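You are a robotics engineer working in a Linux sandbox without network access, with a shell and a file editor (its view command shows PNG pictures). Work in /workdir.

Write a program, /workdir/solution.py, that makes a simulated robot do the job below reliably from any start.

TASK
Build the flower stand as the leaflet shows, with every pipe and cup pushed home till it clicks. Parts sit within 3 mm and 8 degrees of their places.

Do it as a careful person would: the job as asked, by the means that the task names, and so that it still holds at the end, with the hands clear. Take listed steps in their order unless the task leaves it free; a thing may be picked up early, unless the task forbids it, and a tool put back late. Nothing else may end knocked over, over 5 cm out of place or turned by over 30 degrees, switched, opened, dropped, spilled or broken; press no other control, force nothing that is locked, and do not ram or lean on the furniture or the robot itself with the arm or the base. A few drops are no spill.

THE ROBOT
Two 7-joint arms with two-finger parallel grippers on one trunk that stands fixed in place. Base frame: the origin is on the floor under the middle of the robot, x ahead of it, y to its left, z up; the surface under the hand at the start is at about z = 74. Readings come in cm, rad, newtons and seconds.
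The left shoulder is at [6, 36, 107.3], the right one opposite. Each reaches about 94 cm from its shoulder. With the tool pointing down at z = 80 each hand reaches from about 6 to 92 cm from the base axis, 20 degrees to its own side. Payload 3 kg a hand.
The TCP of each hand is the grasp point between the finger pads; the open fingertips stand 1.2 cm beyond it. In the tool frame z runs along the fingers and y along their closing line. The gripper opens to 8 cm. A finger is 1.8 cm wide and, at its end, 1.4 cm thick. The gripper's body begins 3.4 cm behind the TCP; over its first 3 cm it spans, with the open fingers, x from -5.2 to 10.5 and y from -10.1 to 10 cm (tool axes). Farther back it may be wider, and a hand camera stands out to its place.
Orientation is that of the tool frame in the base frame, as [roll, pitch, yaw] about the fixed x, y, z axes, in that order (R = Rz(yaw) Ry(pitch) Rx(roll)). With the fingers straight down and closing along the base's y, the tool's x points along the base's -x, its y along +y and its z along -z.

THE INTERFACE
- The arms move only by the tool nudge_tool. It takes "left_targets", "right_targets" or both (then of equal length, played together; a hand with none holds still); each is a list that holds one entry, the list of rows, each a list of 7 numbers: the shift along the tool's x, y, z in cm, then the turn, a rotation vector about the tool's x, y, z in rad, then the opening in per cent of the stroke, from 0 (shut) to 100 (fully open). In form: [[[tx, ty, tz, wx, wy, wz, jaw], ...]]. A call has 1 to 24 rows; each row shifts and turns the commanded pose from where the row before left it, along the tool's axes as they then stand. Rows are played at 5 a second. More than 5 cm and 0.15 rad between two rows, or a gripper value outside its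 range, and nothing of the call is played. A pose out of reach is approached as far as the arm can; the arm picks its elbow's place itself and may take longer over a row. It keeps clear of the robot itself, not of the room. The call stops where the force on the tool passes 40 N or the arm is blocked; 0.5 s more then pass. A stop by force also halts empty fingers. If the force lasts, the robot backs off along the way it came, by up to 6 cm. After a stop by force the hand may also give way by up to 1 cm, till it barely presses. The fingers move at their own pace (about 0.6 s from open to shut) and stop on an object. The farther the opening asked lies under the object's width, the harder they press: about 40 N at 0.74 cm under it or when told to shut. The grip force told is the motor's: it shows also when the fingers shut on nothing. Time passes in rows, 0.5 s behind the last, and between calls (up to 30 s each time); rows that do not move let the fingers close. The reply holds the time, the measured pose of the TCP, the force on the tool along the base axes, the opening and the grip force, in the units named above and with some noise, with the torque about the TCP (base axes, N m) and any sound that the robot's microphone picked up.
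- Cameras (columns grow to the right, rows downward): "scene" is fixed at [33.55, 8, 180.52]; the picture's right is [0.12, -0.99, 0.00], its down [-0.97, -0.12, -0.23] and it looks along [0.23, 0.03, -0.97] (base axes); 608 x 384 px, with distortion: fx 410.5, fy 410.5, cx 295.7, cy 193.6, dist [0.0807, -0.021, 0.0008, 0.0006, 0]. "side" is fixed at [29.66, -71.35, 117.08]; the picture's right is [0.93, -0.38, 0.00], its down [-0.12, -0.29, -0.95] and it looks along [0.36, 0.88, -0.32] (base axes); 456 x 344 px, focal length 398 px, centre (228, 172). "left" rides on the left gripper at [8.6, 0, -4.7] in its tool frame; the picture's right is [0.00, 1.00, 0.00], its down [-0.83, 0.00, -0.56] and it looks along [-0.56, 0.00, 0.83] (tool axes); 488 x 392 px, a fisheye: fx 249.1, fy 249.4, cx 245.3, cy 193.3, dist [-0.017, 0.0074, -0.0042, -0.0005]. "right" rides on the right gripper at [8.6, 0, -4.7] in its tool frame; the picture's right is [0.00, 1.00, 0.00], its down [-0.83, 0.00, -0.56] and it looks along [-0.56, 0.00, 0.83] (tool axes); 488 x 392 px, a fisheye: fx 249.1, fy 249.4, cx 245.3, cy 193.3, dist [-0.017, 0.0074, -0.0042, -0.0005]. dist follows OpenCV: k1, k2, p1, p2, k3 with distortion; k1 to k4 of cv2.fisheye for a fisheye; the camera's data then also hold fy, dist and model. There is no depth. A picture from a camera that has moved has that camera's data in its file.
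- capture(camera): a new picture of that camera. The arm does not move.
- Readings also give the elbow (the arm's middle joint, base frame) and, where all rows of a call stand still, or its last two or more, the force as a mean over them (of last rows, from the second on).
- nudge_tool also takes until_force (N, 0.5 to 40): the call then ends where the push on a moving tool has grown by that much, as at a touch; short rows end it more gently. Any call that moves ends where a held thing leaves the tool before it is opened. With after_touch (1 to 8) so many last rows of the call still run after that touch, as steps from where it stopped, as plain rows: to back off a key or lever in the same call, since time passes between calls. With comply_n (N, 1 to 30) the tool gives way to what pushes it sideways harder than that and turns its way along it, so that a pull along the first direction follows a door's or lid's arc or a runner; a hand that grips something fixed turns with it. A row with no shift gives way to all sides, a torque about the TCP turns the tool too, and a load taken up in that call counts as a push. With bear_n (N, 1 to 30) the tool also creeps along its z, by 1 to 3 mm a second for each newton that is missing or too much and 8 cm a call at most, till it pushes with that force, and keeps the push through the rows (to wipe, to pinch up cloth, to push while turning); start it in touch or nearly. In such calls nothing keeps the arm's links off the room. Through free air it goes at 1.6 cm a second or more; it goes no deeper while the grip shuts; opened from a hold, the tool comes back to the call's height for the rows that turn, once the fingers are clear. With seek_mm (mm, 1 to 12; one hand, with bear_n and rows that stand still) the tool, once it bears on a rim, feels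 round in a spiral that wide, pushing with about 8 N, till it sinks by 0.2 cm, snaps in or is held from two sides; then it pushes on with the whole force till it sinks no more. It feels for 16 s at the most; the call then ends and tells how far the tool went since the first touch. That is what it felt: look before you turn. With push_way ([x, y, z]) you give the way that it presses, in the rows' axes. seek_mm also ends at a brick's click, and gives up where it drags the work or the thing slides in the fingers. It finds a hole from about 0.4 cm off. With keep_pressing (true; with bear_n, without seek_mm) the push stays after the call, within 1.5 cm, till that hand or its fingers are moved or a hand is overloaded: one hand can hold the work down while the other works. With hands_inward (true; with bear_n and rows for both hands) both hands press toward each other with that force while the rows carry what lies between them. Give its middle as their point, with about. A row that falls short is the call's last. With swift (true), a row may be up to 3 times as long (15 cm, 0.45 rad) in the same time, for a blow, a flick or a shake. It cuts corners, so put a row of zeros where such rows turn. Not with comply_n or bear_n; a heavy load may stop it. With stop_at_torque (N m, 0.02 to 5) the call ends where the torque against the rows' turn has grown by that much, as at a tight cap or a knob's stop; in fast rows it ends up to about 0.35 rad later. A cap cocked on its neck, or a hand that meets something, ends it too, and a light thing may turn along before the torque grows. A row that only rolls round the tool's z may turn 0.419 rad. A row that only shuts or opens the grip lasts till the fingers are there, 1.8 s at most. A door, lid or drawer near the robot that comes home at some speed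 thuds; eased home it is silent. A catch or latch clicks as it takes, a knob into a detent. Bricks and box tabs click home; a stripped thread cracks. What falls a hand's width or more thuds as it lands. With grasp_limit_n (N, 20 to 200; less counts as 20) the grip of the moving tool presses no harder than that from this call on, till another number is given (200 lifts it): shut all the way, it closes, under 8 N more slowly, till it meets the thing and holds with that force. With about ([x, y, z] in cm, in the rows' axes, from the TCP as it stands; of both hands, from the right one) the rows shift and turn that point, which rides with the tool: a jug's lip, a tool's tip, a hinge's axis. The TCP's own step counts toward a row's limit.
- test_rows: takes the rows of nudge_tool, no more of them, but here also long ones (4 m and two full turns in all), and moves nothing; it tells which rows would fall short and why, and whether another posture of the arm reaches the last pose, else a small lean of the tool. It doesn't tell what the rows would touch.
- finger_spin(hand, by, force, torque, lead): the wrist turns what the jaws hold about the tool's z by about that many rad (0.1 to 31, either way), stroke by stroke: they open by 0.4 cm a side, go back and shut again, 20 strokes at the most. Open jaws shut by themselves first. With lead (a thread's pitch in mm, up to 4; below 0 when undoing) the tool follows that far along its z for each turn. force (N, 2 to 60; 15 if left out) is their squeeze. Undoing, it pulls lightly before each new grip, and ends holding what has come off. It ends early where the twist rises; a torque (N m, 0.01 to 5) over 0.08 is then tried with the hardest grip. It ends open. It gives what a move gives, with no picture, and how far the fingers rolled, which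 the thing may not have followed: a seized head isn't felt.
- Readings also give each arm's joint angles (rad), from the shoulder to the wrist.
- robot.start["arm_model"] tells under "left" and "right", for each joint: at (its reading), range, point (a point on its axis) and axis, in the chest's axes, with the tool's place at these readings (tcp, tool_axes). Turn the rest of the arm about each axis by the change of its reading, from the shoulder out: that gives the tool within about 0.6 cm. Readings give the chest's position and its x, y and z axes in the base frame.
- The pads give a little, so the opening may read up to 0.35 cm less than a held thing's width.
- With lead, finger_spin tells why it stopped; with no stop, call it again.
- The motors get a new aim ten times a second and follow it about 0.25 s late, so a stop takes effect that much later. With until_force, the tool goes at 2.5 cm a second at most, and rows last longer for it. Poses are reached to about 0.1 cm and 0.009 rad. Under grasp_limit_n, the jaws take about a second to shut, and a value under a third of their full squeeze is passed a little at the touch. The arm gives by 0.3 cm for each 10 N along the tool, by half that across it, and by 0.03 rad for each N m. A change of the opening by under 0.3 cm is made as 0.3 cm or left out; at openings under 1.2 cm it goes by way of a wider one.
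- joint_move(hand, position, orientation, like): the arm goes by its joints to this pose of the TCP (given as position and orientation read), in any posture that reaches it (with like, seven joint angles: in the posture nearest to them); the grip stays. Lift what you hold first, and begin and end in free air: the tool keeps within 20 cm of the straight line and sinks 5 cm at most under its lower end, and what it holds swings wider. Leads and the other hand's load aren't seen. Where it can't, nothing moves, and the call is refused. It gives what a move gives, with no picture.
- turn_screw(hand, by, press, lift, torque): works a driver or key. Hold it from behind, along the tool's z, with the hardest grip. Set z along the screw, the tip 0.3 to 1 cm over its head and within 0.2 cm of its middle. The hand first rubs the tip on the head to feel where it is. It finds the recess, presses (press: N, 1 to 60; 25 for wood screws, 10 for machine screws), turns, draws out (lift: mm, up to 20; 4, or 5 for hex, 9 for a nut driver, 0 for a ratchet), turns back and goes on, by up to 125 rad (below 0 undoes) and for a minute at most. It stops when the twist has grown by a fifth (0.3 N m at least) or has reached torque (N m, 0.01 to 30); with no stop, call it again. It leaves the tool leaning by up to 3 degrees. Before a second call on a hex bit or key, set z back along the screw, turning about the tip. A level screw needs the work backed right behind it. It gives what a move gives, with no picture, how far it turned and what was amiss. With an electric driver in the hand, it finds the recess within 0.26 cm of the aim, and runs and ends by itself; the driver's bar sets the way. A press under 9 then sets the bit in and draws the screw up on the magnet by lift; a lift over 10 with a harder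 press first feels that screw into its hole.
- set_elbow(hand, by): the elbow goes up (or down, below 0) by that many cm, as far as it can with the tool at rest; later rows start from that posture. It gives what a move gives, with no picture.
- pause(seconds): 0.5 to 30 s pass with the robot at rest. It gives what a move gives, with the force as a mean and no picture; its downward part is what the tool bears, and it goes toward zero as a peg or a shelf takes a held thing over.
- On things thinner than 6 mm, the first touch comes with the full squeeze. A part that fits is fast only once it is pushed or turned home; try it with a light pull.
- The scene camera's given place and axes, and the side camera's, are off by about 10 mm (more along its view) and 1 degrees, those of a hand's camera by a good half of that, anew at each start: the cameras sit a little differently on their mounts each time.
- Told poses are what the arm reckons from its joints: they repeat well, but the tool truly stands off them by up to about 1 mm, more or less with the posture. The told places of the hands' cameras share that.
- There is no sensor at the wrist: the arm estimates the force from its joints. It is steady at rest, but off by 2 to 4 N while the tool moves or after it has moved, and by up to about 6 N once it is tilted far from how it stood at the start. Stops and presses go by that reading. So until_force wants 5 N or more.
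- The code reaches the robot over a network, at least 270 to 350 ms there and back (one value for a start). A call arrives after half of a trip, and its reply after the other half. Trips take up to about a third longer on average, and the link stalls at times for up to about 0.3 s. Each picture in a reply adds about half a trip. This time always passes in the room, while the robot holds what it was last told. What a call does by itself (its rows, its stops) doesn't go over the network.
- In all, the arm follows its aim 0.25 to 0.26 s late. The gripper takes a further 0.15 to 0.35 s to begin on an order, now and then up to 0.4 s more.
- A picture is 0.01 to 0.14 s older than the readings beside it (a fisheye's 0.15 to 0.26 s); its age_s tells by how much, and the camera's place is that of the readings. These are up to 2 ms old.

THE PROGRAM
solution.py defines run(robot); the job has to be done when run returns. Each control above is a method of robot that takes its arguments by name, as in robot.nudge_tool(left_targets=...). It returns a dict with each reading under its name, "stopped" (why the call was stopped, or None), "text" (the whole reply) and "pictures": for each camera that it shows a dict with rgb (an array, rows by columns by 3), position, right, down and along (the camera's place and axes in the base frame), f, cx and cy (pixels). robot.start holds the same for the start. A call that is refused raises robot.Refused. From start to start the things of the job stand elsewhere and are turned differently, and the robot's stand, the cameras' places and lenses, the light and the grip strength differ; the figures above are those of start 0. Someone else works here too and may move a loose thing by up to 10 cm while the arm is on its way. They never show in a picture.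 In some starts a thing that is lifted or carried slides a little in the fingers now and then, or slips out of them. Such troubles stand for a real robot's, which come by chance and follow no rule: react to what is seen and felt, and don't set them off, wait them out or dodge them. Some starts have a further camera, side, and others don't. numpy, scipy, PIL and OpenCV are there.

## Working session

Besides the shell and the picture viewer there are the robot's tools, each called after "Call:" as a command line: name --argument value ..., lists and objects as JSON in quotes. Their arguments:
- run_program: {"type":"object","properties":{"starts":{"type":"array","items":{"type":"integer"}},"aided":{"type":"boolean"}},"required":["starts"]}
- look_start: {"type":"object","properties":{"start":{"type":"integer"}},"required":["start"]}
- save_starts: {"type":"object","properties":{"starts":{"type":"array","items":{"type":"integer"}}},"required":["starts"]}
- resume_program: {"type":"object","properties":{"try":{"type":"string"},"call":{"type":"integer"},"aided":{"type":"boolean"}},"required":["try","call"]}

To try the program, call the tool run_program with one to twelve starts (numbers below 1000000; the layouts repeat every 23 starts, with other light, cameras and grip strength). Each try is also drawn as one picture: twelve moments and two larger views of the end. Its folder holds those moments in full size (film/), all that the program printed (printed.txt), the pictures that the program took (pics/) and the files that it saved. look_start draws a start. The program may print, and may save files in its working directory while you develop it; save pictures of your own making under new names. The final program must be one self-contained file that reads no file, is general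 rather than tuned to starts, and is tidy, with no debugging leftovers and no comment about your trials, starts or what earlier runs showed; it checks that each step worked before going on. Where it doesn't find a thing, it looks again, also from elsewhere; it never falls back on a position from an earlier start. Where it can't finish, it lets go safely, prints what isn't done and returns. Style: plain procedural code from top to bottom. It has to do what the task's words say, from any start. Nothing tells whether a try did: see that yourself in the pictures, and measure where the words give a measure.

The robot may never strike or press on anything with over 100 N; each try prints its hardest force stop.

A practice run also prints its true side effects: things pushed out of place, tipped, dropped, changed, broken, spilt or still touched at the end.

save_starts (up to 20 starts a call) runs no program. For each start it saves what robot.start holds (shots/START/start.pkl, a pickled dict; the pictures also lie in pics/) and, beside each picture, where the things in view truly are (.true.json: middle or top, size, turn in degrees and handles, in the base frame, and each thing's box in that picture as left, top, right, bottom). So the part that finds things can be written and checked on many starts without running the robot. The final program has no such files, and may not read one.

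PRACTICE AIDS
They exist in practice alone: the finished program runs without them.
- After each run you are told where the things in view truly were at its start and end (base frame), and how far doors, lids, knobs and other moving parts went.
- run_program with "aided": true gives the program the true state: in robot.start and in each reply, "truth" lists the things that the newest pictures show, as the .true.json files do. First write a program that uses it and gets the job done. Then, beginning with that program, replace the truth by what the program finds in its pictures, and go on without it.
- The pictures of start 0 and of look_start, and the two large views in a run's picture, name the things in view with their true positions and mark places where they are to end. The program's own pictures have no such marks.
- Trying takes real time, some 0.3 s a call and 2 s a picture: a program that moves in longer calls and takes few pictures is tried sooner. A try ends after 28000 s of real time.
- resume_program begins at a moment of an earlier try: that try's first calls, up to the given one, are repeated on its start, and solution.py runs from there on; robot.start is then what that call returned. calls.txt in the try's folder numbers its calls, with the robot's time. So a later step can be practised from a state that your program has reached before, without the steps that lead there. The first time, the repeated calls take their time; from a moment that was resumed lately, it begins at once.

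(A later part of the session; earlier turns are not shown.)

```bash
cd /workdir; cat dev/p1_geom.py dev/p2_shapes.py dev/p3_arm.py
```

```text
import itertools
import math

import cv2
import numpy as np
from scipy.spatial import cKDTree
from scipy.spatial.transform import Rotation

cv2.setNumThreads(1)
X, Y, Z = np.eye(3)
HANDS = ("left", "right")
RANDOM = np.random.default_rng(0)
TRACE = []  # DEV


def unit(v):
    return v / np.maximum(np.linalg.norm(v, axis=-1, keepdims=True), 1e-12)


def frame(R=np.eye(3), p=(0, 0, 0)):
    T = np.eye(4)
    T[:3, :3], T[:3, 3] = R, p
    return T


def turn(axis, degrees):
    return Rotation.from_rotvec(np.asarray(axis, float) * math.radians(degrees)).as_matrix()


def rotvec(R):
    return Rotation.from_matrix(R).as_rotvec()


def twist(v):
    return frame(Rotation.from_rotvec(v[3:]).as_matrix(), v[:3])


def inverse(T):
    return frame(T[:3, :3].T, -T[:3, :3].T @ T[:3, 3])


def carry(T, points):
    return np.asarray(points, float) @ T[:3, :3].T + T[:3, 3]


def shifted(T, by):
    return frame(T[:3, :3], T[:3, 3] + by)


def align(a, b):
    """The smallest rotation that takes direction a to direction b."""
    axis = np.cross(a, b)
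    return Rotation.from_rotvec(unit(axis) * math.atan2(np.linalg.norm(axis), np.dot(a, b))).as_matrix()


def angle(a, b):
    return math.degrees(math.atan2(np.linalg.norm(np.cross(a, b)), np.dot(a, b)))


def near(a, b, distance, degrees):
    return math.dist(a[:3, 3], b[:3, 3]) < distance and np.linalg.norm(rotvec(a[:3, :3].T @ b[:3, :3])) < math.radians(degrees)


def turned_about(point, R):
    return frame(R, point - R @ point)


# ---------------------------------------------------------------- the things of the job (cm)

DEPTH = 1.8
VOXEL = 0.1


def lathe(profile, colour, origin=(0, 0, 0), axis=Z):
    """A solid of revolution; the profile lists (height, radius) along the outside and on into a bore."""
    return frame(align(Z, np.array(axis, float)), origin), np.array(profile, float), colour


def spigot(r):
    return [(0, 0), (0, r - 0.1), (0.15, r)]


def socket(end, r):
    return [(end - 2.2, r + 0.35), (end, r + 0.35), (end, r + 0.03), (end - DEPTH, r + 0.03), (end - DEPTH, 0)]


def pipe(length, r, colour):
    return [lathe(spigot(r) + [(length - 2.6, r)] + socket(length, r), colour)]


def cup(r, rim):
    return [lathe(spigot(r) + [(DEPTH, r), (DEPTH, r + 0.35), (2.3, r + 0.35), (3.8, rim), (5.2, rim), (5.2, rim - 0.25),
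                               (3.9, rim - 0.25), (3.0, 0)], "green")]


def ball(r, colour):
    a = np.linspace(0, math.pi, 13)
    return lathe(np.column_stack([-r * np.cos(a), r * np.sin(a)]), colour)


def rod(a, b, r, colour):
    return lathe([(0, r), (math.dist(a, b), r)], colour, a, np.subtract(b, a))


def fork_arm(side, r):
    bend = [(0, 0, 4)] + [(side * (4.3 + 1.2 * math.sin(a)), 0, 5.2 - 1.2 * math.cos(a)) for a in np.linspace(0, math.pi / 2, 6)]
    return ([rod(a, b, 1.0, "white") for a, b in zip(bend, bend[1:])]
            + [lathe([(5.2, 1.0), (5.4, 1.0)] + socket(8.0, r), "white", (5.5 * side, 0, 0))])


def around(radius, step):
    n = max(8, round(2 * math.pi * radius / step))
    a = np.arange(n) * 2 * math.pi / n
    return np.column_stack([np.cos(a), np.sin(a), 0 * a])


def between(a, b, step):
    n = max(1, round(math.dist(a, b) / step))
    return a + (np.arange(n)[:, None] + 0.5) / n * np.subtract(b, a)


def table_of(*columns):
    n = max(len(c) for c in columns if np.ndim(c) == 2)
    return np.hstack([np.broadcast_to(c, (n, np.shape(c)[-1])) for c in columns])


def turned_shape(*pieces):
    """Flank and crease samples for outlines, a voxel solid for sight lines, and skin points for clearances."""
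    flanks, creases, skin = [], [], []
    for T, profile, _ in pieces:
        R, steps = T[:3, :3], np.diff(profile, axis=0)
        normals = unit(steps[:, ::-1] * [-1, 1])
        for i, normal in enumerate(normals):
            if normal[1] > 0.2:
                hr = between(profile[i], profile[i + 1], 0.25)
                flanks.append(table_of(carry(T, hr[:, :1] * Z), R[:, 2], hr[:, 1:], normal))
            if normal[1] > -0.2:
                skin += [carry(T, h * Z + r * around(r, 0.5)) for h, r in between(profile[i], profile[i + 1], 0.5)]
            h, r = profile[i]
            if i and steps[i - 1, 0] * steps[i, 1] < steps[i - 1, 1] * steps[i, 0]:
                out = around(r, 0.25)
                faces = [(n[0] * Z + n[1] * out) @ R.T for n in normals[i - 1:i + 1]]
                creases.append(table_of(carry(T, h * Z + r * out), np.cross(Z, out) @ R.T, *faces, [normal[1] < -0.9]))
    skin = np.vstack(skin)
    low = skin.min(0) - 3 * VOXEL
    cells = np.moveaxis(np.indices(np.ceil((skin.max(0) - low) / VOXEL).astype(int) + 3), 0, -1) * VOXEL + low
    solid, core = np.zeros(cells.shape[:3], bool), {}
    for T, profile, colour in pieces:
        section = np.zeros((800, 400), np.uint8)
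        closed = np.vstack([profile, profile[[-1, 0]] * [1, 0]])
        cv2.fillPoly(section, [np.int32(np.round(closed[:, ::-1] * 50 + [0, 150]))], 1)
        depth = cv2.distanceTransform(section, cv2.DIST_L2, 5) / 50
        local = carry(inverse(T), cells)
        depth = depth[np.clip(np.int32(local[..., 2] * 50 + 150.5), 0, 799),
                      np.minimum(np.int32(np.hypot(local[..., 0], local[..., 1]) * 50 + 0.5), 399)]
        solid |= depth > 0.1
        core.setdefault(colour, []).append(cells[depth > min(0.5, 0.8 * depth.max())])
    return dict(flanks=np.vstack(flanks), creases=np.vstack(creases), skin=skin, solid=solid, low=low,
                core={colour: np.vstack(points) for colour, points in core.items()})


def slab_shape(size, holes=()):
    half, creases = np.array(size) / 2, []
    for i, j, k in ((0, 1, 2), (1, 2, 0), (2, 0, 1)):
        for a in (-np.eye(3)[j], np.eye(3)[j]):
            for b in (-np.eye(3)[k], np.eye(3)[k]):
                along = np.eye(3)[i]
                creases.append(table_of(between((a + b - along) * half, (a + b + along) * half, 0.7), along, a, b, [0]))
    for x, y, r in holes:
        out = around(r, 0.25)
        creases.append(table_of([x, y, half[2]] + r * out, np.cross(Z, out), Z, -out, [1]))
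    creases = np.vstack(creases)
    border = creases[creases[:, 2] > 0.9 * half[2], :3]
    return dict(flanks=np.zeros((0, 9)), creases=creases, half=half, holes=holes, skin=creases[:, :3],
                core={"wood": np.clip(border, 1.2 - half, half - 1.2) * [1, 1, 0]})


def fingers_shape():
    """The edges of the open fingers that the hand's own camera sees."""
    lines = [((0.6, 4.15, 1.17), (0.6, 4.8, 1.17)), ((0.88, 4.94, -0.4), (0.88, 4.94, 0.8)),
             ((0.7, 4.85, -0.53), (-0.7, 4.85, -0.53)), ((-0.88, 4.1, -0.53), (-0.88, 4.7, -0.53)),
             ((-0.88, 4.0, -0.4), (-0.88, 4.0, 0.0)), ((0.88, 5.43, -0.4), (0.88, 5.43, 0.8)),
             ((0.9, 5.65, -0.75), (1.04, 6.45, -2.05)), ((1.05, 6.55, -2.4), (1.05, 6.55, -3.1))]
    lines = np.vstack([lines, np.array(lines) * [1, -1, 1]])
    creases = np.vstack([table_of(between(a, b, 0.1), unit(b - a), X, Z, [1]) for a, b in lines])
    return dict(flanks=np.zeros((0, 9)), creases=creases, skin=creases[:, :3])


SHAPES = {
    "fingers": fingers_shape(),
    "board": slab_shape((35, 76, 0.9)),
    "block": slab_shape((25.6, 19.6, 1.6), [(-10, -7.2, 0.85), (-10, -0.5, 1.05), (-10, 7, 1.05),
                                            (0, -5, 0.85), (0, 5, 1.05), (10, 1, 1.05)]),
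    "rest": slab_shape((24.6, 3.0, 1.5)),
    "leaflet": slab_shape((35, 47, 1.0)),
    "hub": turned_shape(ball(1.7, "grey"), lathe([(1.0, 1.35)] + socket(3.9, 1.0), "grey"),
                        *[lathe([(1.0, 1.35)] + socket(3.6, 1.0), "grey", axis=turn(Z, a) @ X) for a in (0, 90, 180, 270)]),
    "leg": turned_shape(lathe(spigot(1.0) + [(9.3, 1.0)], "white"),
                        lathe([(9.0, 0), (9.0, 1.4), (9.3, 1.7), (11.5, 1.7), (11.8, 1.4), (11.8, 0)], "dark")),
    "upright": turned_shape(*pipe(9.3, 1.0, "grey")),
    "ring": turned_shape(lathe([(0, 2), (0, 2.9), (2, 2.9), (2, 1.5), (0, 1.5), (0, 2)], "dark")),
    "fork": turned_shape(lathe(spigot(1.0) + [(DEPTH, 1.0), (DEPTH, 1.3), (4.0, 1.3)], "white"),
                         *fork_arm(1, 1.0), *fork_arm(-1, 0.8)),
    "long riser": turned_shape(*pipe(9.8, 1.0, "white")),
    "short riser": turned_shape(*pipe(6.6, 0.8, "white")),
    "wide cup": turned_shape(*cup(1.0, 2.6)),
    "narrow cup": turned_shape(*cup(0.8, 2.0)),
}

# How each thing can rest on a level surface: its lean from upright and its roll about its own axis, and the turn that brings it onto itself.
RESTS = {
    "board": [(0, 0, 180)], "block": [(0, 0, 360)],
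    "hub": [(0, 0, 90)], "leg": [(89, 0, 360)], "ring": [(0, 0, 1)],
    "upright": [(87, 0, 360)], "long riser": [(87, 0, 360)], "short riser": [(85, 0, 360)],
    "fork": [(0, 0, 360), (91, 90, 360), (91, -90, 360)],
    "wide cup": [(0, 0, 1), (67, 0, 360), (90, 0, 360), (180, 0, 1)],
    "narrow cup": [(0, 0, 1), (72, 0, 360), (90, 0, 360), (180, 0, 1)],
}
# Further leans and rolls, for a part that lies over an edge or on another thing.
LEANS = {
    "hub": [(17, 0), (20, 45), (60, 45), (180, 0)], "ring": [(12, 0), (25, 0)], "fork": [(78, 90), (78, -90), (103, 90), (103, -90)],
    **{name: [(77, 0), (98, 0), (66, 0), (109, 0)] for name in ("leg", "upright", "long riser", "short riser")},
    **{name: [(55, 0), (80, 0), (103, 0), (165, 0)] for name in ("wide cup", "narrow cup")},
}
LEGS = ["leg 1", "leg 2", "leg 3", "leg 4"]
PARTS = ["hub"] + LEGS + ["upright", "ring", "fork", "long riser", "short riser", "wide cup", "narrow cup"]
FIXTURES = ["board", "block", "rest", "leaflet"]


def kind_of(name):
    return name.rstrip(" 1234")


def shape_of(name):
    return SHAPES[kind_of(name)]


def middle_of(name):
    skin = shape_of(name)["skin"]
    return (skin.min(0) + skin.max(0)) / 2


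def resting(name, lean, roll):
    """The pose in which a thing rests on the plane z = 0 with its middle over the origin."""
    R = turn(Y, lean) @ turn(Z, roll)
    return frame(R, -(R @ middle_of(name)) * [1, 1, 0] - Z * (shape_of(name)["creases"][:, :3] @ R[2]).min())


# ---------------------------------------------------------------- arm kinematics

ARMS = {}


def read_arms(start):
    chest = frame(np.array(start["chest axes"]).T, start["chest position"])
    for hand, model in start["arm_model"].items():
        axes = unit(np.array(model["axis"]) @ chest[:3, :3].T)
        tool = Rotation.from_matrix(chest[:3, :3] @ np.array(model["tool_axes"]).T).as_matrix()
        ARMS[hand] = dict(at=np.array(model["at"]), range=np.array(model["range"]), axes=axes,
                          cross=np.array([np.cross(np.eye(3), a) for a in axes]),
                          points=carry(chest, model["point"]), tool=frame(tool, carry(chest, model["tcp"])))


def tool_pose(readings, hand):
    return frame(Rotation.from_euler("xyz", readings[hand + "_orientation"]).as_matrix(), readings[hand + "_position"])


def corners(*sections):
    """The corners of a block whose sections are given as (z, x from, x to, y from, y to)."""
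    return np.array([(x, y, s[0]) for s in sections for x in s[1:3] for y in s[3:5]], float)


def gripper_blocks(width):
    """The gripper as convex blocks in the tool frame."""
    finger = [corners((1.22, -0.88, 0.88, 0, 1.42), (-0.5, -0.9, 0.9, 0, 1.65)),
              corners((-0.5, -0.9, 0.9, 0.3, 1.65), (-2.0, -1.05, 1.05, 0.6, 2.62), (-3.4, -1.05, 1.05, 0, 2.62))]
    body = [corners((-3.4, -1.9, 1.9, y, y + 3.4), (-7, -2.7, 2.7, y, y + 3.4)) for y in np.arange(-10.2, 10, 3.4)]
    return [(block + Y * width / 2) * [1, side, 1] for side in (1, -1) for block in finger] + body


def forward(hand, q):
    """For rows of joint angles: the tool's poses, a point on each joint's axis, and the axes."""
    arm = ARMS[hand]
    R, t = np.tile(np.eye(3), (len(q), 1, 1)), np.zeros((len(q), 3))
    points, axes = [], []
    for i, K in enumerate(arm["cross"]):
        points.append(R @ arm["points"][i] + t)
        axes.append(R @ arm["axes"][i])
        d = (q[:, i] - arm["at"][i])[:, None, None]
        R = R @ (np.eye(3) + np.sin(d) * K + (1 - np.cos(d)) * (K @ K))
        t = points[-1] - R @ arm["points"][i]
    T = np.tile(np.eye(4), (len(q), 1, 1))
    T[:, :3, :3], T[:, :3, 3] = R, t
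    return T @ arm["tool"], np.stack(points, 1), np.stack(axes, 1)


def joint_room(hand, q):
    low, high = ARMS[hand]["range"].T
    return np.minimum(q - low, high - q).min(-1)


def solve_joints(hand, goals, seed=None):
    """Joint angles for many tool poses, and which of the poses they reach. With a seed the posture stays near it."""
    arm = ARMS[hand]
    low, high = arm["range"].T
    if seed is None:
        q = np.tile([0, 0.6, 0, 1.5, 0, 0.9, 0], (len(goals), 1)).astype(float)
        out = goals[:, :3, 3] - 15 * goals[:, :3, 2] - arm["points"][0]
        q[:, 0] = np.arctan2(out[:, 1], out[:, 0]) * arm["axes"][0, 2]
        T, _, axes = forward(hand, q)
        rest = Rotation.from_matrix(T[:, :3, :3].transpose(0, 2, 1) @ goals[:, :3, :3]).as_quat()
        q[:, 6] = 2 * np.arctan2(rest[:, 2], rest[:, 3]) * np.sign((axes[:, 6] * T[:, :3, 2]).sum(1))
    else:
        q = np.array(np.broadcast_to(seed, (len(goals), 7)), float)
    rounds = 30 if seed is None else 12
    for n in range(rounds + 1):
        if seed is None and n < 15:
            middle = (low[6] + high[6]) / 2
            q[:, 6] = (q[:, 6] - middle + math.pi) % (2 * math.pi) - math.pi + middle
        T, points, axes = forward(hand, q)
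        miss = np.hstack([goals[:, :3, 3] - T[:, :3, 3],
                          20 * Rotation.from_matrix(goals[:, :3, :3] @ T[:, :3, :3].transpose(0, 2, 1), ).as_rotvec()])
        if n == rounds:
            return q, (np.linalg.norm(miss, axis=1) < 0.1) & (joint_room(hand, q) > 0.03)
        J = np.concatenate([np.cross(axes, T[:, None, :3, 3] - points), 20 * axes], 2).transpose(0, 2, 1)
        wish = np.maximum(low + 0.45 - q, 0) - np.maximum(q - high + 0.45, 0)
        if seed is None:
            wish -= q * [0, 0, 0.25, 0, 0.1, 0, 0]
        wish *= 0.6 * (n < rounds - 4)
        miss -= (J @ wish[:, :, None])[:, :, 0]
        step = wish + (J.transpose(0, 2, 1) @ np.linalg.solve(J @ J.transpose(0, 2, 1) + 0.5 * np.eye(6), miss[:, :, None]))[:, :, 0]
        q += step / np.maximum(1, np.abs(step).max(1, keepdims=True) / 0.4)
        q[:, :6] = np.clip(q[:, :6], low[:6], high[:6])
        q[:, 3] = np.maximum(q[:, 3], 0.52)
```

```bash
cd /workdir; cat dev/p4_see.py
```

```text
# ---------------------------------------------------------------- pictures, and fitting shapes to their edges

NOMINAL_MOUNT = frame(np.column_stack([Y, (-0.828, 0, -0.561), (-0.561, 0, 0.828)]), (8.6, 0, -4.72))
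MOUNTS = {hand: NOMINAL_MOUNT.copy() for hand in HANDS}
POSES = {}
HELD = {}
FIXED = [1e-4] * 6
ROLLED = [frame(p=r * way) for r in (0.9, 2.0) for way in around(r, 1)]
SLID = [frame(turn(Y, pitch), (x, 0, z)) for pitch in (0, 12, -12, 25, -25) for x, z in ((0, 0), (0.7, 0), (-0.7, 0), (0, 0.7), (0, -0.7))][1:]


def pose_in(view, name):
    """POSES holds a thing's pose in the base frame, or in the tool frame while a hand holds it."""
    return view["tools"][HELD[name]] @ POSES[name] if name in HELD else POSES[name]


def camera_of(view):
    return view["tools"][view["hand"]] @ MOUNTS[view["hand"]]


def project(view, points):
    local, lens = carry(inverse(camera_of(view)), points), view["lens"]
    r = np.hypot(local[..., 0], local[..., 1]) + 1e-9
    t = np.minimum(np.arctan2(r, local[..., 2]), 1.5)
    k, tt = lens["dist"], t * t
    s = t * (1 + tt * (k[0] + tt * (k[1] + tt * (k[2] + tt * k[3])))) / r
    return np.stack([lens["cx"] + lens["f"] * s * local[..., 0], lens["cy"] + lens["fy"] * s * local[..., 1]], -1).astype(np.float32)


def sample(image, pixels, how=cv2.INTER_LINEAR):
    return cv2.remap(image, np.atleast_2d(pixels[..., 0]), np.atleast_2d(pixels[..., 1]), how).reshape(pixels.shape[:-1] + image.shape[2:])


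def free_range(view):
    """For each pixel, how far the camera sees before a gripper or the rim of the lens is in the way."""
    rows, columns = np.indices(view["image"].shape[:2])
    inside = (np.hypot(columns - view["lens"]["cx"], rows - view["lens"]["cy"]) < 236) & (rows > 3) & (rows < rows.max() - 3)
    free, eye = np.where(inside, 1e3, 0).astype(np.float32), camera_of(view)[:3, 3]
    for hand in HANDS:
        for corners in gripper_blocks(view["widths"][hand]):
            corners = carry(view["tools"][hand], corners)
            if angle(corners.mean(0) - eye, camera_of(view)[:3, 2]) < 80:
                patch = cv2.fillConvexPoly(np.zeros(free.shape, np.uint8), cv2.convexHull(np.int32(project(view, corners))), 1)
                free[patch > 0] = np.minimum(free[patch > 0], np.linalg.norm(corners - eye, axis=1).min())
    return cv2.erode(free, np.ones((7, 7)))


def outline(shape, eye):
    """Points and outward normals of the edges that a shape shows to an eye, in the shape's own frame."""
    centre, axis, r, rise, spread = np.split(shape["flanks"], [3, 6, 7, 8], axis=1)
    height = ((eye - centre) * axis).sum(1, keepdims=True)
    aside = eye - centre - height * axis
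    cos = (spread * r - rise * height) / (spread * np.linalg.norm(aside, axis=1, keepdims=True) + 1e-9)
    seen, points, normals = np.abs(cos[:, 0]) < 1, [], []
    for sign in (1, -1):
        out = cos * unit(aside) + sign * np.sqrt(np.maximum(1 - cos ** 2, 0)) * np.cross(axis, unit(aside))
        points.append((centre + r * out)[seen])
        normals.append((rise * axis + spread * out)[seen])
    spot, along, face, other, always = np.split(shape["creases"], [3, 6, 9, 12], axis=1)
    shown = [((eye - spot) * n).sum(1) > 0 for n in (face, other)]
    seen = np.where(always[:, 0] > 0, shown[0], shown[0] != shown[1])
    across = unit(np.cross(along, eye - spot))
    across *= np.where((across * np.where(always > 0, other, face + other)).sum(1, keepdims=True) < 0, -1, 1)
    return np.vstack(points + [spot[seen]]), np.vstack(normals + [across[seen]])


def hidden(shape, points, eye):
    if "half" in shape:
        ends = (np.array([-1, 1])[:, None, None] * (shape["half"] - 0.15) - points) / (eye - points + 1e-9)
        return np.maximum(ends.min(0).max(1), 0) < np.minimum(ends.max(0).min(1), 1)
    ray, middle = unit(eye - points), shape["low"] + VOXEL / 2 * np.array(shape["solid"].shape)
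    radius, nearest = np.linalg.norm(middle - shape["low"]), ((middle - points) * ray).sum(1)
    hit = np.linalg.norm(points + np.maximum(nearest, 0)[:, None] * ray - middle, axis=1) < radius
    steps = np.maximum(nearest[hit, None] - radius, 0) + np.arange(0, 2 * radius, 0.15)
    steps = np.minimum(steps, np.linalg.norm(eye - points[hit], axis=1, keepdims=True))
    cells = np.int32((points[hit, None] + steps[..., None] * ray[hit, None] - shape["low"]) / VOXEL + 0.5)
    hit[hit] = shape["solid"].ravel()[np.ravel_multi_index(np.moveaxis(cells, -1, 0), shape["solid"].shape, mode="clip")].any(1)
    return hit


def visible_edges(view, name, screens=POSES):
    eye, T = camera_of(view)[:3, 3], pose_in(view, name)
    points, normals = outline(shape_of(name), carry(inverse(T), eye))
    if name.startswith("fingers"):
        seen = np.full(len(points), HELD[name] == view["hand"])
    else:
        placed = carry(T, points)
        seen = sample(view["free"], project(view, placed), cv2.INTER_NEAREST) > np.linalg.norm(placed - eye, axis=1)
        for other in screens:
            if seen.any() and not other.startswith("fingers"):
                back = inverse(pose_in(view, other))
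                seen[seen] = ~hidden(shape_of(other), carry(back, placed[seen]), carry(back, eye))
    return points[seen], normals[seen]


def find_edges(view, points, normals, reach):
    """How many pixels out along its normal each edge lies in the picture, how clear it is, and a pixel's size there."""
    pixel = np.linalg.norm(points - camera_of(view)[:3, 3], axis=1) / view["lens"]["f"]
    offsets = np.arange(-reach - 1.5, reach + 1.6, 0.5)
    start = project(view, points)
    way = project(view, points + normals * pixel[:, None]) - start
    profile = sample(view["image"], np.float32(start[:, None] + offsets[:, None] * way[:, None]), cv2.INTER_CUBIC)
    slope = np.linalg.norm(profile[:, 4:] - profile[:, :-4], axis=2) / view["grain"]
    before, here, after, offsets = slope[:, :-2], slope[:, 1:-1], slope[:, 2:], offsets[3:-3]
    worth = np.sqrt(here) * (here >= before) * (here >= after) * np.exp(-0.7 * (offsets / reach) ** 2)
    best = np.arange(len(points)), worth.argmax(1)
    shift = 0.25 * (before - after)[best] / np.minimum((before - 2 * here + after)[best], -1e-6)
    spot, tangent = start + offsets[best[1], None] * way, way[:, ::-1] * [1, -1]
    ends = sample(view["image"], np.float32([spot + 1.5 * tangent, spot - 1.5 * tangent]))
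    crossing = np.maximum(((ends[0] - ends[1]) ** 2).sum(1) / view["grain"] ** 2 - 3, 0)
    clear = (worth[best] > 0) * here[best] ** 2 / (here[best] ** 2 + 9 + 2 * crossing)
    return offsets[best[1]] + np.clip(shift, -0.25, 0.25), clear, pixel


def fit(bodies, views, reaches, mount=FIXED):
    """Moves rigid bodies, each given as (names, spread of shift in cm and turn in degrees), onto the pictures' edges."""
    spreads = [spread for _, spread in bodies] + [mount] * len(HANDS)
    prior = (np.array(spreads) * ([1] * 3 + [math.pi / 180] * 3)).ravel() ** -2.0
    moved, edges = np.zeros(len(prior)), {}
    for n, reach in enumerate(reaches):
        information, pull = np.diag(prior), -prior * moved
        pivots = [carry(POSES[names[0]], middle_of(names[0])) for names, _ in bodies]
        for v, view in enumerate(views):
            camera = camera_of(view)
            for b, (names, _) in enumerate(bodies):
                if n % 4 == 0:
                    edges.update({(v, name): visible_edges(view, name) for name in names})
                local = np.vstack([carry(POSES[name], edges[v, name][0]) for name in names])
                across = np.vstack([edges[v, name][1] @ POSES[name][:3, :3].T for name in names])
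                if len(local) == 0:
                    continue
                parent = view["tools"][HELD[names[0]]] if names[0] in HELD else np.eye(4)
                points, normals = carry(parent, local), across @ parent[:3, :3].T
                miss, clear, pixel = find_edges(view, points, normals, reach)
                weight = clear / (1 + (miss / (0.35 * reach)) ** 2) / (1.5 * pixel) ** 2
                J = np.hstack([across, np.cross(local - pivots[b], across), -normals @ camera[:3, :3],
                               -np.cross(points - camera[:3, 3], normals) @ camera[:3, :3]])
                slots = np.r_[6 * b + np.arange(6), 6 * (len(bodies) + HANDS.index(view["hand"])) + np.arange(6)]
                information[np.ix_(slots, slots)] += J.T @ (J * weight[:, None])
                pull[slots] += J.T @ (weight * miss * pixel)
        step = np.linalg.solve(information, pull)
        moved += step
        step = step.reshape(-1, 6)
        for (names, _), pivot, change in zip(bodies, pivots, step):
            for name in names:
                POSES[name] = frame(p=pivot) @ twist(change) @ frame(p=-pivot) @ POSES[name]
        for hand, change in zip(HANDS, step[len(bodies):]):
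            MOUNTS[hand] = MOUNTS[hand] @ twist(change)


def all_round(good, normals):
    """Blends the mean goodness of an outline's points with that of the points that face its weakest direction."""
    weights, mean = np.maximum(normals @ around(1, 0.4).T, 0) ** 4, good.mean(-1, keepdims=True)
    return np.sqrt(mean * (good @ weights + 2 * mean) / (weights.sum(0) + 2)).min(-1)


def support(names, views):
    """How well the pictures bear out a body's outline (0 to 1), and how much of it they show."""
    rows = [np.zeros((0, 4))]
    for view in views:
        for name in names:
            T = pose_in(view, name)
            points, normals = visible_edges(view, name)
            if len(points):
                normals = normals @ T[:3, :3].T
                miss, clear, pixel = find_edges(view, carry(T, points), normals, 2)
                rows.append(np.column_stack([normals, clear * np.exp(-0.5 * (miss / np.maximum(1, 0.07 / pixel)) ** 2)]))
    rows = np.vstack(rows)
    return float(all_round(rows[:, 3], rows[:, :3])) if len(rows) >= 20 else 0.0, len(rows)


def track(names, views, spread, nudges=()):
    """Fits a body from where it is believed to be and, while the pictures bear that out poorly, from nearby poses too."""
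    believed, best, best_share = {name: POSES[name] for name in names}, None, 0
    for nudge in [np.eye(4), *nudges]:
        POSES.update({name: nudge @ believed[name] for name in names})
        fit([(names, spread)], views, [10, 8, 6, 4, 3, 3, 2, 2])
        share = support(names, views)[0]
        if best is None or share > max(best_share + 0.06, 0.42):
            best, best_share = {name: POSES[name] for name in names}, share
        if best_share > (0.8 if len(names) == 1 else 0.5):
            break
    POSES.update(best)
    return best_share


def make_view(hand, picture, readings):
    image = cv2.GaussianBlur(picture["rgb"].astype(np.float32), (0, 0), 0.6)
    grain = np.median(np.linalg.norm(image[40:250, 82:412] - image[40:250, 80:410], axis=2))
    view = dict(hand=hand, lens=picture, image=image, grain=max(grain, 2.0),
                tools={h: tool_pose(readings, h) for h in HANDS}, widths={h: readings[h + "_gripper_width"] for h in HANDS})
    view["free"] = free_range(view)
    return view
```

```bash
cd /workdir; cat dev/p8_job.py; cat dev/tail.py
```

```text
# ---------------------------------------------------------------- the job

SEARCH_ORDER = ["block", "hub"] + LEGS + ["wide cup", "narrow cup", "ring", "upright", "fork", "long riser", "short riser"]
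UNCLICKED = []
TAKEN_AT = {}
RAISED = 0.5
MOST_SETBACKS = 12
MOST_STEPS = 90


def body_of(name):
    """The names of the things that move as one with this one."""
    return list(BUILT) if name == "hub" else [name]


def top_of_stand():
    return skin_of(BUILT)[:, 2].max() if "hub" in POSES else TABLE


def first_look(robot):
    """Finds the board, and how the cameras sit on their mounts."""
    views = [make_view(hand, robot.start["pictures"][hand], robot.start) for hand in HANDS if hand in robot.start["pictures"]]
    for x, y in ((64, 22), (52, 28), (74, 18)):
        views += [look_at(robot, hand, np.array([x, side * y, TABLE]), 46) for hand, side in (("right", -1), ("left", 1))]
        if find_board(views):
            return views
    del POSES["board"]
    require(False, "the work board is not in sight")


def find_again(name, views):
    """Fits a thing near its last known pose. Tells how believable it is there."""
    names = body_of(name)
    close = best_views(names, views)
    fit([(names, [0.5, 0.5, 0.2, 4, 4, 6] if name in PARTS and len(names) == 1 else [0.5, 0.5, 0.2, 0.3, 0.3, 3])], close, [4, 3, 2, 2])
    return worth_of(names, close)


def poses_at_seat(name, last):
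    """Where a part that was last at this pose may have stayed on the stand: in its seat, or caught askew at the mouth."""
    seat, depth = seat_of(name), JOINTS[kind_of(name)][2]
    seat = frame(align(last[:3, 2], seat[:3, 2]) @ last[:3, :3], seat[:3, 3])
    leans = [np.eye(4)] + [frame(turn(way, 18), (depth - 0.7) * Z) for way in around(1, 1)]
    return [seat @ lean @ frame(turn(Z, spin)) for spin in ((0, -20, 20, -40, 40) if name == "fork" else [0]) for lean in leans]


def is_seated(name):
    seat, pose = seat_of(name), placed(name)
    off = carry(inverse(seat), pose[:3, 3])
    return math.hypot(*off[:2]) < 0.45 and -0.6 < off[2] < (0.6 if name == "ring" else 1.6) and angle(pose[:3, 2], seat[:3, 2]) < 7


def count_in(name):
    """Takes a seated part as a part of the stand. It stays due till it has clicked. The hub's x axis marks its next free socket."""
    BUILT.extend([name] * (name not in BUILT))
    UNCLICKED[:] = [] if STATE["clicks"] or name == "ring" else [name]
    STATE["clicks"] = 0
    if name in LEGS and not UNCLICKED:
        POSES["hub"] = POSES["hub"] @ frame(turn(Z, -90))


def find_things(views):
    """Checks every thing at its last known pose, and searches for those that are not plainly there."""
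    if UNCLICKED:
        BUILT.remove(UNCLICKED.pop())
    due, names = unfinished()[0], [name for name in SEARCH_ORDER if name == "hub" or name not in BUILT]
    worths = {name: find_again(name, views) if name in POSES else 0 for name in names}
    note("again", *["%s %.2f" % item for item in worths.items()])  # DEV
    unsure = {name: {part: POSES.pop(part) for part in body_of(name) if part in POSES} for name in names if worths[name] < 0.5}
    space = edge_layers(views, POSES["board"][:2, 3] - [27, 70], POSES["board"][:2, 3] + [33, 60]) if unsure else None
    for name, before in unsure.items():
        POSES.update(before)
        hunches = poses_at_seat(name, before.get(name, np.eye(4))) if name == due and SITE and "hub" in POSES else []
        worth = locate(body_of(name), views, space, [0.9] if name == "block" else (0.2, 0.9, 2.5), hunches)
        note("found", name, worth, carry(POSES[name], middle_of(name)), angle(POSES[name][:3, 2], Z))  # DEV
        lasting = before and (name == "block" or len(before) > 1)
        if worth < max(worths[name] + 0.1, 0.4 if lasting else 0.3):
            POSES.update(before)
            if worths[name] < 0.3 and not lasting:
                print("I do not see the %s." % name)
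                del POSES[name]
    if due in POSES and "hub" in POSES and is_seated(due):
        count_in(due)


def survey(robot):
    """Looks over the table from twelve places, other ones after each setback, and finds every thing that lies there."""
    first = "block" not in POSES
    earlier, views = first_look(robot) if first else [], []
    jitter = np.append(RANDOM.uniform(-4, 4, 2), 0) * (STATE["setbacks"] > 0)
    for hand, lanes in (("right", (-8, -26, -45)), ("left", (38, 20, 3))):
        park(robot, other(hand))
        for x, y in zip((-10, 8, 8, -10, -10, 8), np.repeat(lanes, 2)):
            views.append(look_at(robot, hand, POSES["board"][:3, 3] + [x, y, 0] + jitter, 31 + max(0, top_of_stand() - 92)))
    if first:
        calibrate(earlier + views, ["board"], [8, 6, 4, 3, 2, 2])
    if "leaflet" not in POSES:
        find_leaflet(earlier + views)
    find_things(views)
    if first:
        calibrate(views, [name for name in POSES if name != "leaflet"], [3, 2, 2, 2])
    if "rest" not in POSES and any(leg in POSES for leg in LEGS):
        find_rest(views)
    find_bare_table(views)
    require("block" in POSES and "hub" in POSES, "the hub or the block is not in sight")
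    if not SITE:
        choose_site()


def confirm(names, views):
    """Fits a resting thing, and the loose things round it, to close pictures, which must bear them out."""
    name = names[0]
    middle = carry(placed(name), middle_of(name))
    if name in loose_parts() or names == ["hub"]:
        share = track(names, views, [0.5, 0.5, 0.2, 4, 4, 6], look_alikes(name, views, 6) + ROLLED)
        gap = floor_gaps(names).min()
        if gap < 0.6:
            POSES[name] = shifted(POSES[name], -Z * max(gap, -0.5))
            fit([(names, [0.3, 0.3, 0.05, 2, 2, 3])], views, [4, 3, 2, 2])
    else:
        share = track(names, views, [0.5, 0.5, 0.15, 0.6, 0.6, 3], ROLLED if name == "hub" else ())
    note("confirm", name, share, carry(placed(name), middle_of(name)) - middle)  # DEV
    if share < 0.32:
        DOUBTED.append((kind_of(name), middle))
    require(share >= 0.32, "the %s is not where it was" % name)
    tree = cKDTree(carry(placed(name), shape_of(name)["skin"]))
    for part in loose_parts() if len(views) == 1 else []:
        if part != name and tree.query(skin_of([part])[::10])[0].min() < 12 and support([part], views)[1] > 60:
            share = track([part], views, [0.2, 0.2, 0.1, 1, 1, 2], ROLLED[:8])
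            note("neighbour", part, share)  # DEV
            require(share > 0.25, "the %s is not where it was" % part)


def take_hold(hand, names):
    for name in names:
        POSES[name], HELD[name] = inverse(tool(hand)) @ POSES[name], hand


def hover_over(robot, plan, names, opening):
    """Brings the hand over a thing, set as planned, and checks the thing's place from there."""
    hand = plan["hand"]
    park(robot, other(hand))
    JAWS[hand] = opening
    travel(robot, hand, shifted(placed(names[0]) @ plan["grip"], HOVER * Z))
    views = [look(robot, hand)]
    confirm(names, views)
    return views


def pick(robot, plan, names):
    """Grips a thing as planned. Returns False, with nothing touched, if a closer look calls for another plan."""
    hand, grip, name = plan["hand"], plan["grip"], names[0]
    note("pick", name, hand, plan["cost"], (placed(name) @ grip)[:3, 3], angle((placed(name) @ grip)[:3, 2], -Z), (plan["goal"] @ grip)[:3, 3], angle((plan["goal"] @ grip)[:3, 2], -Z))  # DEV
    views = hover_over(robot, plan, names, plan["opening"])
    goal = placed(name) @ grip
    room = pose_costs(hand, goal[None], JAWS[hand], obstacles(), [0 * Z] + sweep(HOVER * Z), -0.05)[0][0]
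    if np.isinf(room) or not near(shifted(goal, HOVER * Z), tool(hand), 2.5, 12):
        return False
    touched = play(robot, hand, rows_through(hand, [shifted(goal, 4 * Z), goal], 0.5, 0.04) + still(hand), 12)
    require(not touched, "the fingers met something beside the %s" % name)
    confirm(names, views + [look(robot, hand)])
    goal = placed(name) @ grip
    note("pick correction", name, carry(inverse(tool(hand)), goal[:3, 3]))  # DEV
    require(near(goal, tool(hand), 1.0, 12), "the %s has moved" % name)
    if math.dist(goal[:3, 3], tool(hand)[:3, 3]) > 0.08:
        move(robot, hand, frame(tool(hand)[:3, :3], goal[:3, 3]), 0.3)
    set_jaws(robot, hand, 0)
    width = STATE[hand + "_gripper_width"] + 0.08
    if name == "fork" and name not in BUILT and 2.1 < width < 2.9 and (width > 2.5) != (plan["width"] > 2.5):
        other_arm = frame(turn(Z, 180))
        POSES[name], plan["goal"], plan["width"] = POSES[name] @ other_arm, plan["goal"] @ other_arm, width
        note("other arm", width)  # DEV
    require(abs(width - plan["width"]) < 0.45, "the fingers missed the %s" % name)
    if name in HELD:
        POSES[name] = placed(name)
    take_hold(hand, names)
    return True


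def lift(robot, hand, height=HOVER):
    move(robot, hand, shifted(tool(hand), height * Z))


def carry_to(robot, hand, goal):
    """Lifts what the hand has just gripped and takes it to the goal, noting the way back."""
    TAKEN_AT[hand] = tool(hand)
    lift(robot, hand)
    travel(robot, hand, goal)


def check_hold(hand, name, view):
    """Measures how a part lies in the fingers."""
    require(STATE[hand + "_gripper_width"] > 1.0, "the %s has slipped from the fingers" % name)
    before = POSES[name]  # DEV
    for _ in range(4):
        believed = POSES[name]
        share = track(body_of(name), [view], [0.3, 0.08, 0.3, 2, 6, 2], SLID)
        if angle(believed[:3, 2], POSES[name][:3, 2]) < 1.5:
            break
    note("hold", name, share, (inverse(before) @ POSES[name])[:3, 3], np.degrees(rotvec(POSES[name][:3, :3] @ before[:3, :3].T)))  # DEV
    require(share > 0.3, "the %s has shifted in the fingers" % name)


def push_on(hand, way, free):
    return float((np.array(free) - STATE[hand + "_ft_force"]) @ way)


def advance(robot, hand, way, distance, step, until_force):
    """Goes along a line till the force has grown by so much. Tells whether it has."""
    return play(robot, hand, rows_through(hand, [shifted(tool(hand), distance * way)], step, 1), until_force)


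def ease_off(robot, hand, way, free):
    for _ in range(3):
        if push_on(hand, way, free) > 5:
            move(robot, hand, shifted(tool(hand), -0.04 * push_on(hand, way, free) * way), 0.3)


def release(hand):
    TAKEN_AT.pop(hand, None)
    for name in load_of(hand):
        POSES[name] = placed(name)
        del HELD[name]


def let_go(robot, hand, opening):
    release(hand)
    set_jaws(robot, hand, opening)
    lift(robot, hand)


def put_down(robot, plan, name):
    hand = plan["hand"]
    carry_to(robot, hand, shifted(plan["goal"] @ inverse(POSES[name]), HOVER * Z))
    check_hold(hand, name, look(robot, hand))
    touched = move(robot, hand, shifted(plan["goal"] @ inverse(POSES[name]), 0.6 * Z), 0.5, 10)
    require(not touched or (placed(name) - plan["goal"])[2, 3] < 1.5, "the %s met something on its way down" % name)
    require(touched or advance(robot, hand, -Z, 1.4, 0.12, 5), "nothing bears the %s" % name)
    let_go(robot, hand, plan["opening"])


def sight_seat(hand, name, views):
    """Measures the held part and the part that is to take it in the same pictures."""
    parent = JOINTS[kind_of(name)][0]
    check_hold(hand, name, views[-1])
    before = seat_of(name)  # DEV
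    if support(BUILT, views)[1] > 40:
        share = track(BUILT, views, [0.3, 0.3, 0.3, 3, 3, 3] if "hub" in HELD else [0.4, 0.4, 0.12, 0.3, 0.3, 1.5], ROLLED[:8])
        if parent != "hub":
            fit([([parent], [0.1, 0.1, 0.08, 0.4, 0.4, 0.7])], views, [3, 2, 2, 2])
        note("seat", name, share, support([parent], views), seat_of(name)[:3, 3], seat_of(name)[:3, 3] - before[:3, 3])  # DEV
        require(share > 0.22, "the stand is not where it was")


def push_home(robot, hand, name, free):
    """Pushes a part that is in its socket, harder each time, till it clicks."""
    way = -seat_of(name)[:3, 2]
    for force in (22, 28, 34):
        if not STATE["clicks"]:
            advance(robot, hand, way, 2.2, 0.1, max(5, force - push_on(hand, way, free)))
            note("push", name, push_on(hand, way, free), STATE["clicks"])  # DEV
    ease_off(robot, hand, way, free)


def leave_in_seat(robot, plan, name):
    """Lets go of a part in its seat, from now on a part of the stand."""
    seat, pose = seat_of(name), placed(name)
    let_go(robot, plan["hand"], plan["opening"])
    POSES[name] = frame(align(pose[:3, 2], seat[:3, 2]) @ pose[:3, :3], seat[:3, 3])
    if "hub" in HELD:
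        take_hold(HELD["hub"], [name])
    count_in(name)


def insert(robot, plan, name):
    """Brings the held part to its seat, feels it in, pushes it home and lets go."""
    hand, depth, spin = plan["hand"], JOINTS[kind_of(name)][2], inverse(seat_of(name)) @ plan["goal"]

    def tool_at(out, aside=0 * X):
        return seat_of(name) @ frame(p=out * Z + aside) @ spin @ inverse(POSES[name])

    def still_out():
        return carry(inverse(seat_of(name)), placed(name)[:3, 3])[2]

    def aim(out, aside, step):
        room = pose_costs(hand, tool_at(0)[None], STATE[hand + "_gripper_width"], obstacles([name]), least=-0.1)[0][0]
        require(np.isfinite(room), "the %s lies badly in the fingers" % name)
        require(not move(robot, hand, tool_at(out, aside), step, 10), "the %s met something on its way in" % name)

    carry_to(robot, hand, shifted(tool_at(depth + 1), 4 * Z))
    views = [look(robot, hand)]
    sight_seat(hand, name, views)
    aim(depth + 1, 0 * X, 0.5)
    STATE["clicks"], enough = 0, 0.55 if name == "fork" else 1.15
    for aside in [0 * X] + [r * (turn(Z, a) @ X) for r in (0.17, 0.35) for a in (0, 180, 90, 270)]:
        sight_seat(hand, name, views + [look(robot, hand)])
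        aim(depth + 0.5, aside, 0.3)
        note("aim", name, carry(inverse(seat_of(name)), placed(name)[:3, 3]), angle(placed(name)[:3, 2], seat_of(name)[:3, 2]))  # DEV
        free = STATE[hand + "_ft_force"]
        for out, step in [(depth - 0.6, 0.11)] + [(out, 0.2) for out in np.arange(0.15, depth - 1, 3.0)[::-1]]:
            if play(robot, hand, rows_through(hand, [tool_at(out, aside)], step, 1), 7):
                break
        if name == "fork":
            check_hold(hand, name, look(robot, hand))
        note("probe", name, carry(inverse(seat_of(name)), placed(name)[:3, 3]), STATE[hand + "_ft_force"], free)  # DEV
        if still_out() < enough:
            break
        move(robot, hand, shifted(tool(hand), (depth + 1.2 - still_out()) * seat_of(name)[:3, 2]), 0.5)
    require(still_out() < enough, "the %s does not go in" % name)
    del TAKEN_AT[hand]
    if name == "ring":
        advance(robot, hand, -Z, 1.5, 0.12, 6)
    elif name != "fork":
        push_home(robot, hand, name, free)
    leave_in_seat(robot, plan, name)


def press(robot, name):
    """Takes a part that stands loose in its socket anew, the fork by its middle and lined up with the legs, and pushes it home."""
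    hold, bracing, pose = "fork collar" if name == "fork" else kind_of(name), "right" if name in LEGS else None, placed(name)
    plan = cheapest(best_plan(hand, name, picks_of(hand, hold, pose, obstacles(arm=bracing)), [pose], obstacles([name], bracing), [])
                    for hand in HANDS if hand != bracing)
    require(plan, "the %s cannot be taken in its socket" % name)
    hand = plan["hand"]
    if pick(robot, plan, [name]):
        pose, free = placed(name), STATE[hand + "_ft_force"]
        bar = pose[:3, 0] @ placed("hub")[:3, :3]
        askew = (math.degrees(math.atan2(bar[1], bar[0])) + 45) % 90 - 45
        note("askew", askew)  # DEV
        if name == "fork" and abs(askew) > 0.8:
            move(robot, hand, pose @ frame(turn(Z, -askew)) @ inverse(POSES[name]), 0.3)
        push_home(robot, hand, name, free)
        leave_in_seat(robot, plan, name)
        require(not UNCLICKED, "the %s did not click" % name)


def shove(robot, plan, name):
    """Pushes a part a little way with shut fingers, then looks where it has come to lie."""
    hand = plan["hand"]
    hover_over(robot, plan, [name], 4.0)
    set_jaws(robot, hand, 0)
    start = POSES[name] @ plan["grip"]
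    if play(robot, hand, rows_through(hand, [shifted(start, 4 * Z), shifted(start, -0.1 * Z)], 0.3, 0.04), 6):
        lift(robot, hand, 0.12)
    advance(robot, hand, plan["way"], plan["distance"] + 0.4, 0.2, 12)
    lift(robot, hand)
    survey(robot)


def put_aside(robot, names):
    """Moves one of these parts, or else a neighbour that hems it in, to where it is in no one's way and easy to take."""
    tree = cKDTree(skin_of(names))
    others = [name for name in loose_parts() + (BUILT if len(BUILT) == 1 else []) if name not in names]
    gaps = {name: tree.query(skin_of([name])[::5])[0].min() for name in others}
    for name in names + sorted((name for name in others if gaps[name] < 5), key=gaps.get):
        plan = plan_parking(name)
        if plan:
            print("Putting the %s aside." % name)
            if pick(robot, plan, [name]):
                put_down(robot, plan, name)
            return
    plan = plan_shove(names[0])
    require(plan, "the %s cannot be taken" % names[0])
    print("Pushing the %s into the open." % names[0])
    shove(robot, plan, names[0])


def turn_to_site():
    """How many degrees the hub has to turn for its next socket to face the left hand."""
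    now, wanted = placed("hub")[:3, 0], SITE["pose"][:3, 0]
    return math.degrees(math.atan2(np.cross(now, wanted)[2], now @ wanted))


def bring_hub(robot):
    goals = [SITE["pose"] @ frame(turn(Z, spin)) for spin in ((0, -90, 90, 180) if len(BUILT) == 1 else (0, -45, -90))]
    plan = cheapest(best_plan(hand, "hub", picks_of(hand, "hub", POSES["hub"], obstacles()), goals, obstacles(BUILT), sweep(HOVER * Z))
                    for hand in HANDS)
    if plan is None:
        require(len(BUILT) == 1, "the stand cannot be brought back")
        put_aside(robot, ["hub"])
    elif pick(robot, plan, body_of("hub")):
        put_down(robot, plan, "hub")


def fit_leg(robot, name):
    """The right hand turns the next free socket toward the left hand and backs the hub while that one pushes a leg in."""
    if len(BUILT) == 1:
        POSES["hub"] = POSES["hub"] @ frame(turn(Z, 90 * round(turn_to_site() / 90)))
    brace = best_plan("right", "hub", picks_of("right", "hub side", POSES["hub"], obstacles()), [shifted(SITE["pose"], RAISED * Z)],
                      obstacles(BUILT), sweep(HOVER * Z))
    require(brace, "the hub cannot be held")
    if not pick(robot, brace, body_of("hub")):
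        return
    start, degrees = shifted(placed("hub"), RAISED * Z), turn_to_site()
    way = [frame(turn(Z, degrees * t) @ start[:3, :3], start[:3, 3] + t * (SITE["pose"] - start)[:3, 3] * [1, 1, 0]) for t in np.linspace(0, 1, 20)]
    play(robot, "right", rows_through("right", [pose @ inverse(POSES["hub"]) for pose in way], 0.6, 0.08) + still("right"))
    if name in UNCLICKED:
        press(robot, name)
    else:
        plan = plan_fitting(name)
        require(plan, "the left hand cannot bring a leg to the hub")
        if pick(robot, plan, [name]):
            insert(robot, plan, name)
    move(robot, "right", shifted(tool("right"), Z * (start[2, 3] - RAISED - placed("hub")[2, 3])), 0.2)
    let_go(robot, "right", brace["opening"])


def next_step(robot):
    """Does the next thing that the leaflet asks for, or the next thing needed to make room for it."""
    name = unfinished()[0]
    require(name in POSES, "the %s is not in sight" % name)
    if name in LEGS:
        blocking = [part for part in loose_parts() if in_the_way(part)]
        if blocking:
            put_aside(robot, sorted(blocking, key=lambda part: -skin_of([part])[:, 2].max()))
        elif math.dist(POSES["hub"][:3, 3], SITE["pose"][:3, 3]) > 2.5 or len(BUILT) > 1 and not -20 < turn_to_site() < 110:
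            bring_hub(robot)
        elif not UNCLICKED and np.isinf(could_fit(name, POSES[name])):
            put_aside(robot, [name])
        else:
            fit_leg(robot, name)
    elif UNCLICKED:
        press(robot, name)
    else:
        plan = plan_fitting(name)
        if plan is None:
            put_aside(robot, [name])
        elif pick(robot, plan, [name]):
            insert(robot, plan, name)


def free_hands(robot):
    """Puts what a hand still holds back where it came from, or else straight down, and lifts the hands clear."""
    for hand in HANDS:
        if load_of(hand):
            play(robot, hand, still(hand) * 3)
        if STATE[hand + "_gripper_width"] < 1.0:
            release(hand)
        elif hand in TAKEN_AT:
            goal = shifted(TAKEN_AT.pop(hand), HOVER * Z)
            lift(robot, hand, 3)
            travel(robot, hand, goal)
        if load_of(hand):
            advance(robot, hand, -Z, tool(hand)[2, 3] - TABLE, 0.25, 6)
        if tool(hand)[2, 3] < 100 or load_of(hand):
            let_go(robot, hand, max(JAWS[hand], STATE[hand + "_gripper_width"] + (1.0 if JAWS[hand] == 0 else 0)))


def unfinished():
    return UNCLICKED + [name for name in PARTS if name not in BUILT]


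def run(robot):
    read_arms(robot.start)
    STATE.update(robot.start, clicks=0, setbacks=0)
    lost = True
    for _ in range(MOST_STEPS):
        try:
            if lost and STATE["setbacks"]:
                free_hands(robot)
            if not unfinished() or STATE["setbacks"] > MOST_SETBACKS:
                for hand in HANDS:
                    park(robot, hand)
                break
            if lost:
                survey(robot)
                lost = False
            else:
                next_step(robot)
        except (RuntimeError, robot.Refused) as trouble:
            print("Setback: %s." % trouble)
            STATE["setbacks"] += 1
            lost = True
            if STATE["setbacks"] > MOST_SETBACKS + 3:
                break
    print("Not done: %s." % ", ".join(unfinished()) if unfinished() else "The flower stand is built.")


import pickle, traceback, time as _time
MOST_SETBACKS = 5
_LOG, _run, _look, _NOTES = [], run, look, open("notes.txt", "w", buffering=1)
np.set_printoptions(precision=2, suppress=True, linewidth=200)
_print = print


def note(*a):
    _print("%4.0f v%d" % (STATE.get("time", 0), len(_LOG) - 1), *[x if isinstance(x, str) else np.round(x, 2) for x in a], file=_NOTES)


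def print(*a):
    note(*a)
    if not a[0].startswith("Putting"):
        _print("%.0f" % STATE.get("time", 0), *a)


def look(robot, hand):
    reply = robot.capture(camera=hand)
    picture = reply["pictures"][hand]
    _LOG.append(dict(hand=hand, state={k: v for k, v in STATE.items() if k not in ("pictures", "arm_model", "truth")}, truth=reply.get("truth"),
                     picture=dict(picture, rgb=cv2.imencode(".png", picture["rgb"])[1]), poses=dict(POSES), held=dict(HELD), mounts=dict(MOUNTS),
                     casts=dict(CASTS), built=list(BUILT), site=dict(SITE)))
    with open("views.pkl", "ab") as f:
        pickle.dump(_LOG[-1], f)
    _LOG[-1] = None
    return make_view(hand, picture, STATE)


class _Proxy:
    def __init__(self, robot):
        self.robot, self.start, self.Refused = robot, robot.start, robot.Refused

    def __getattr__(self, name):
        def call(**kw):
            reply = getattr(self.robot, name)(**kw)
            extra = [l for l in reply.get("text", "").split("\n") if not l.startswith(("time", "left_", "right_", "chest")) and "allow a turn" not in l
                     and "as was asked" not in l and "every row is in reach" not in l]
            if name != "capture" and extra:
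                note("  TEXT", name, " | ".join(extra)[:400])
            if name == "nudge_tool":
                h = "left" if "left_targets" in kw else "right"
                _CALLS.write("%.1f %s rows %d uf %s %s p %s F %s w %s q %s\n" % (reply["time"], h[0], len(kw[h + "_targets"][0]), kw.get("until_force"), "STOP" if reply["stopped"] else "",
                             reply[h + "_position"], reply[h + "_ft_force"], reply[h + "_gripper_width"], np.round(reply[h + "_joint angles"], 2)))
            return reply
        return call


_CALLS = open("moves.txt", "w", buffering=1)


def run(robot):
    pickle.dump(robot.start, open("start.pkl", "wb"))
    t = _time.time()
    try:
        _run(_Proxy(robot))
    except Exception:
        _print(traceback.format_exc()[-900:])
    _print("real %.0f cpu %.0f" % (_time.time() - t, _time.process_time()))
```

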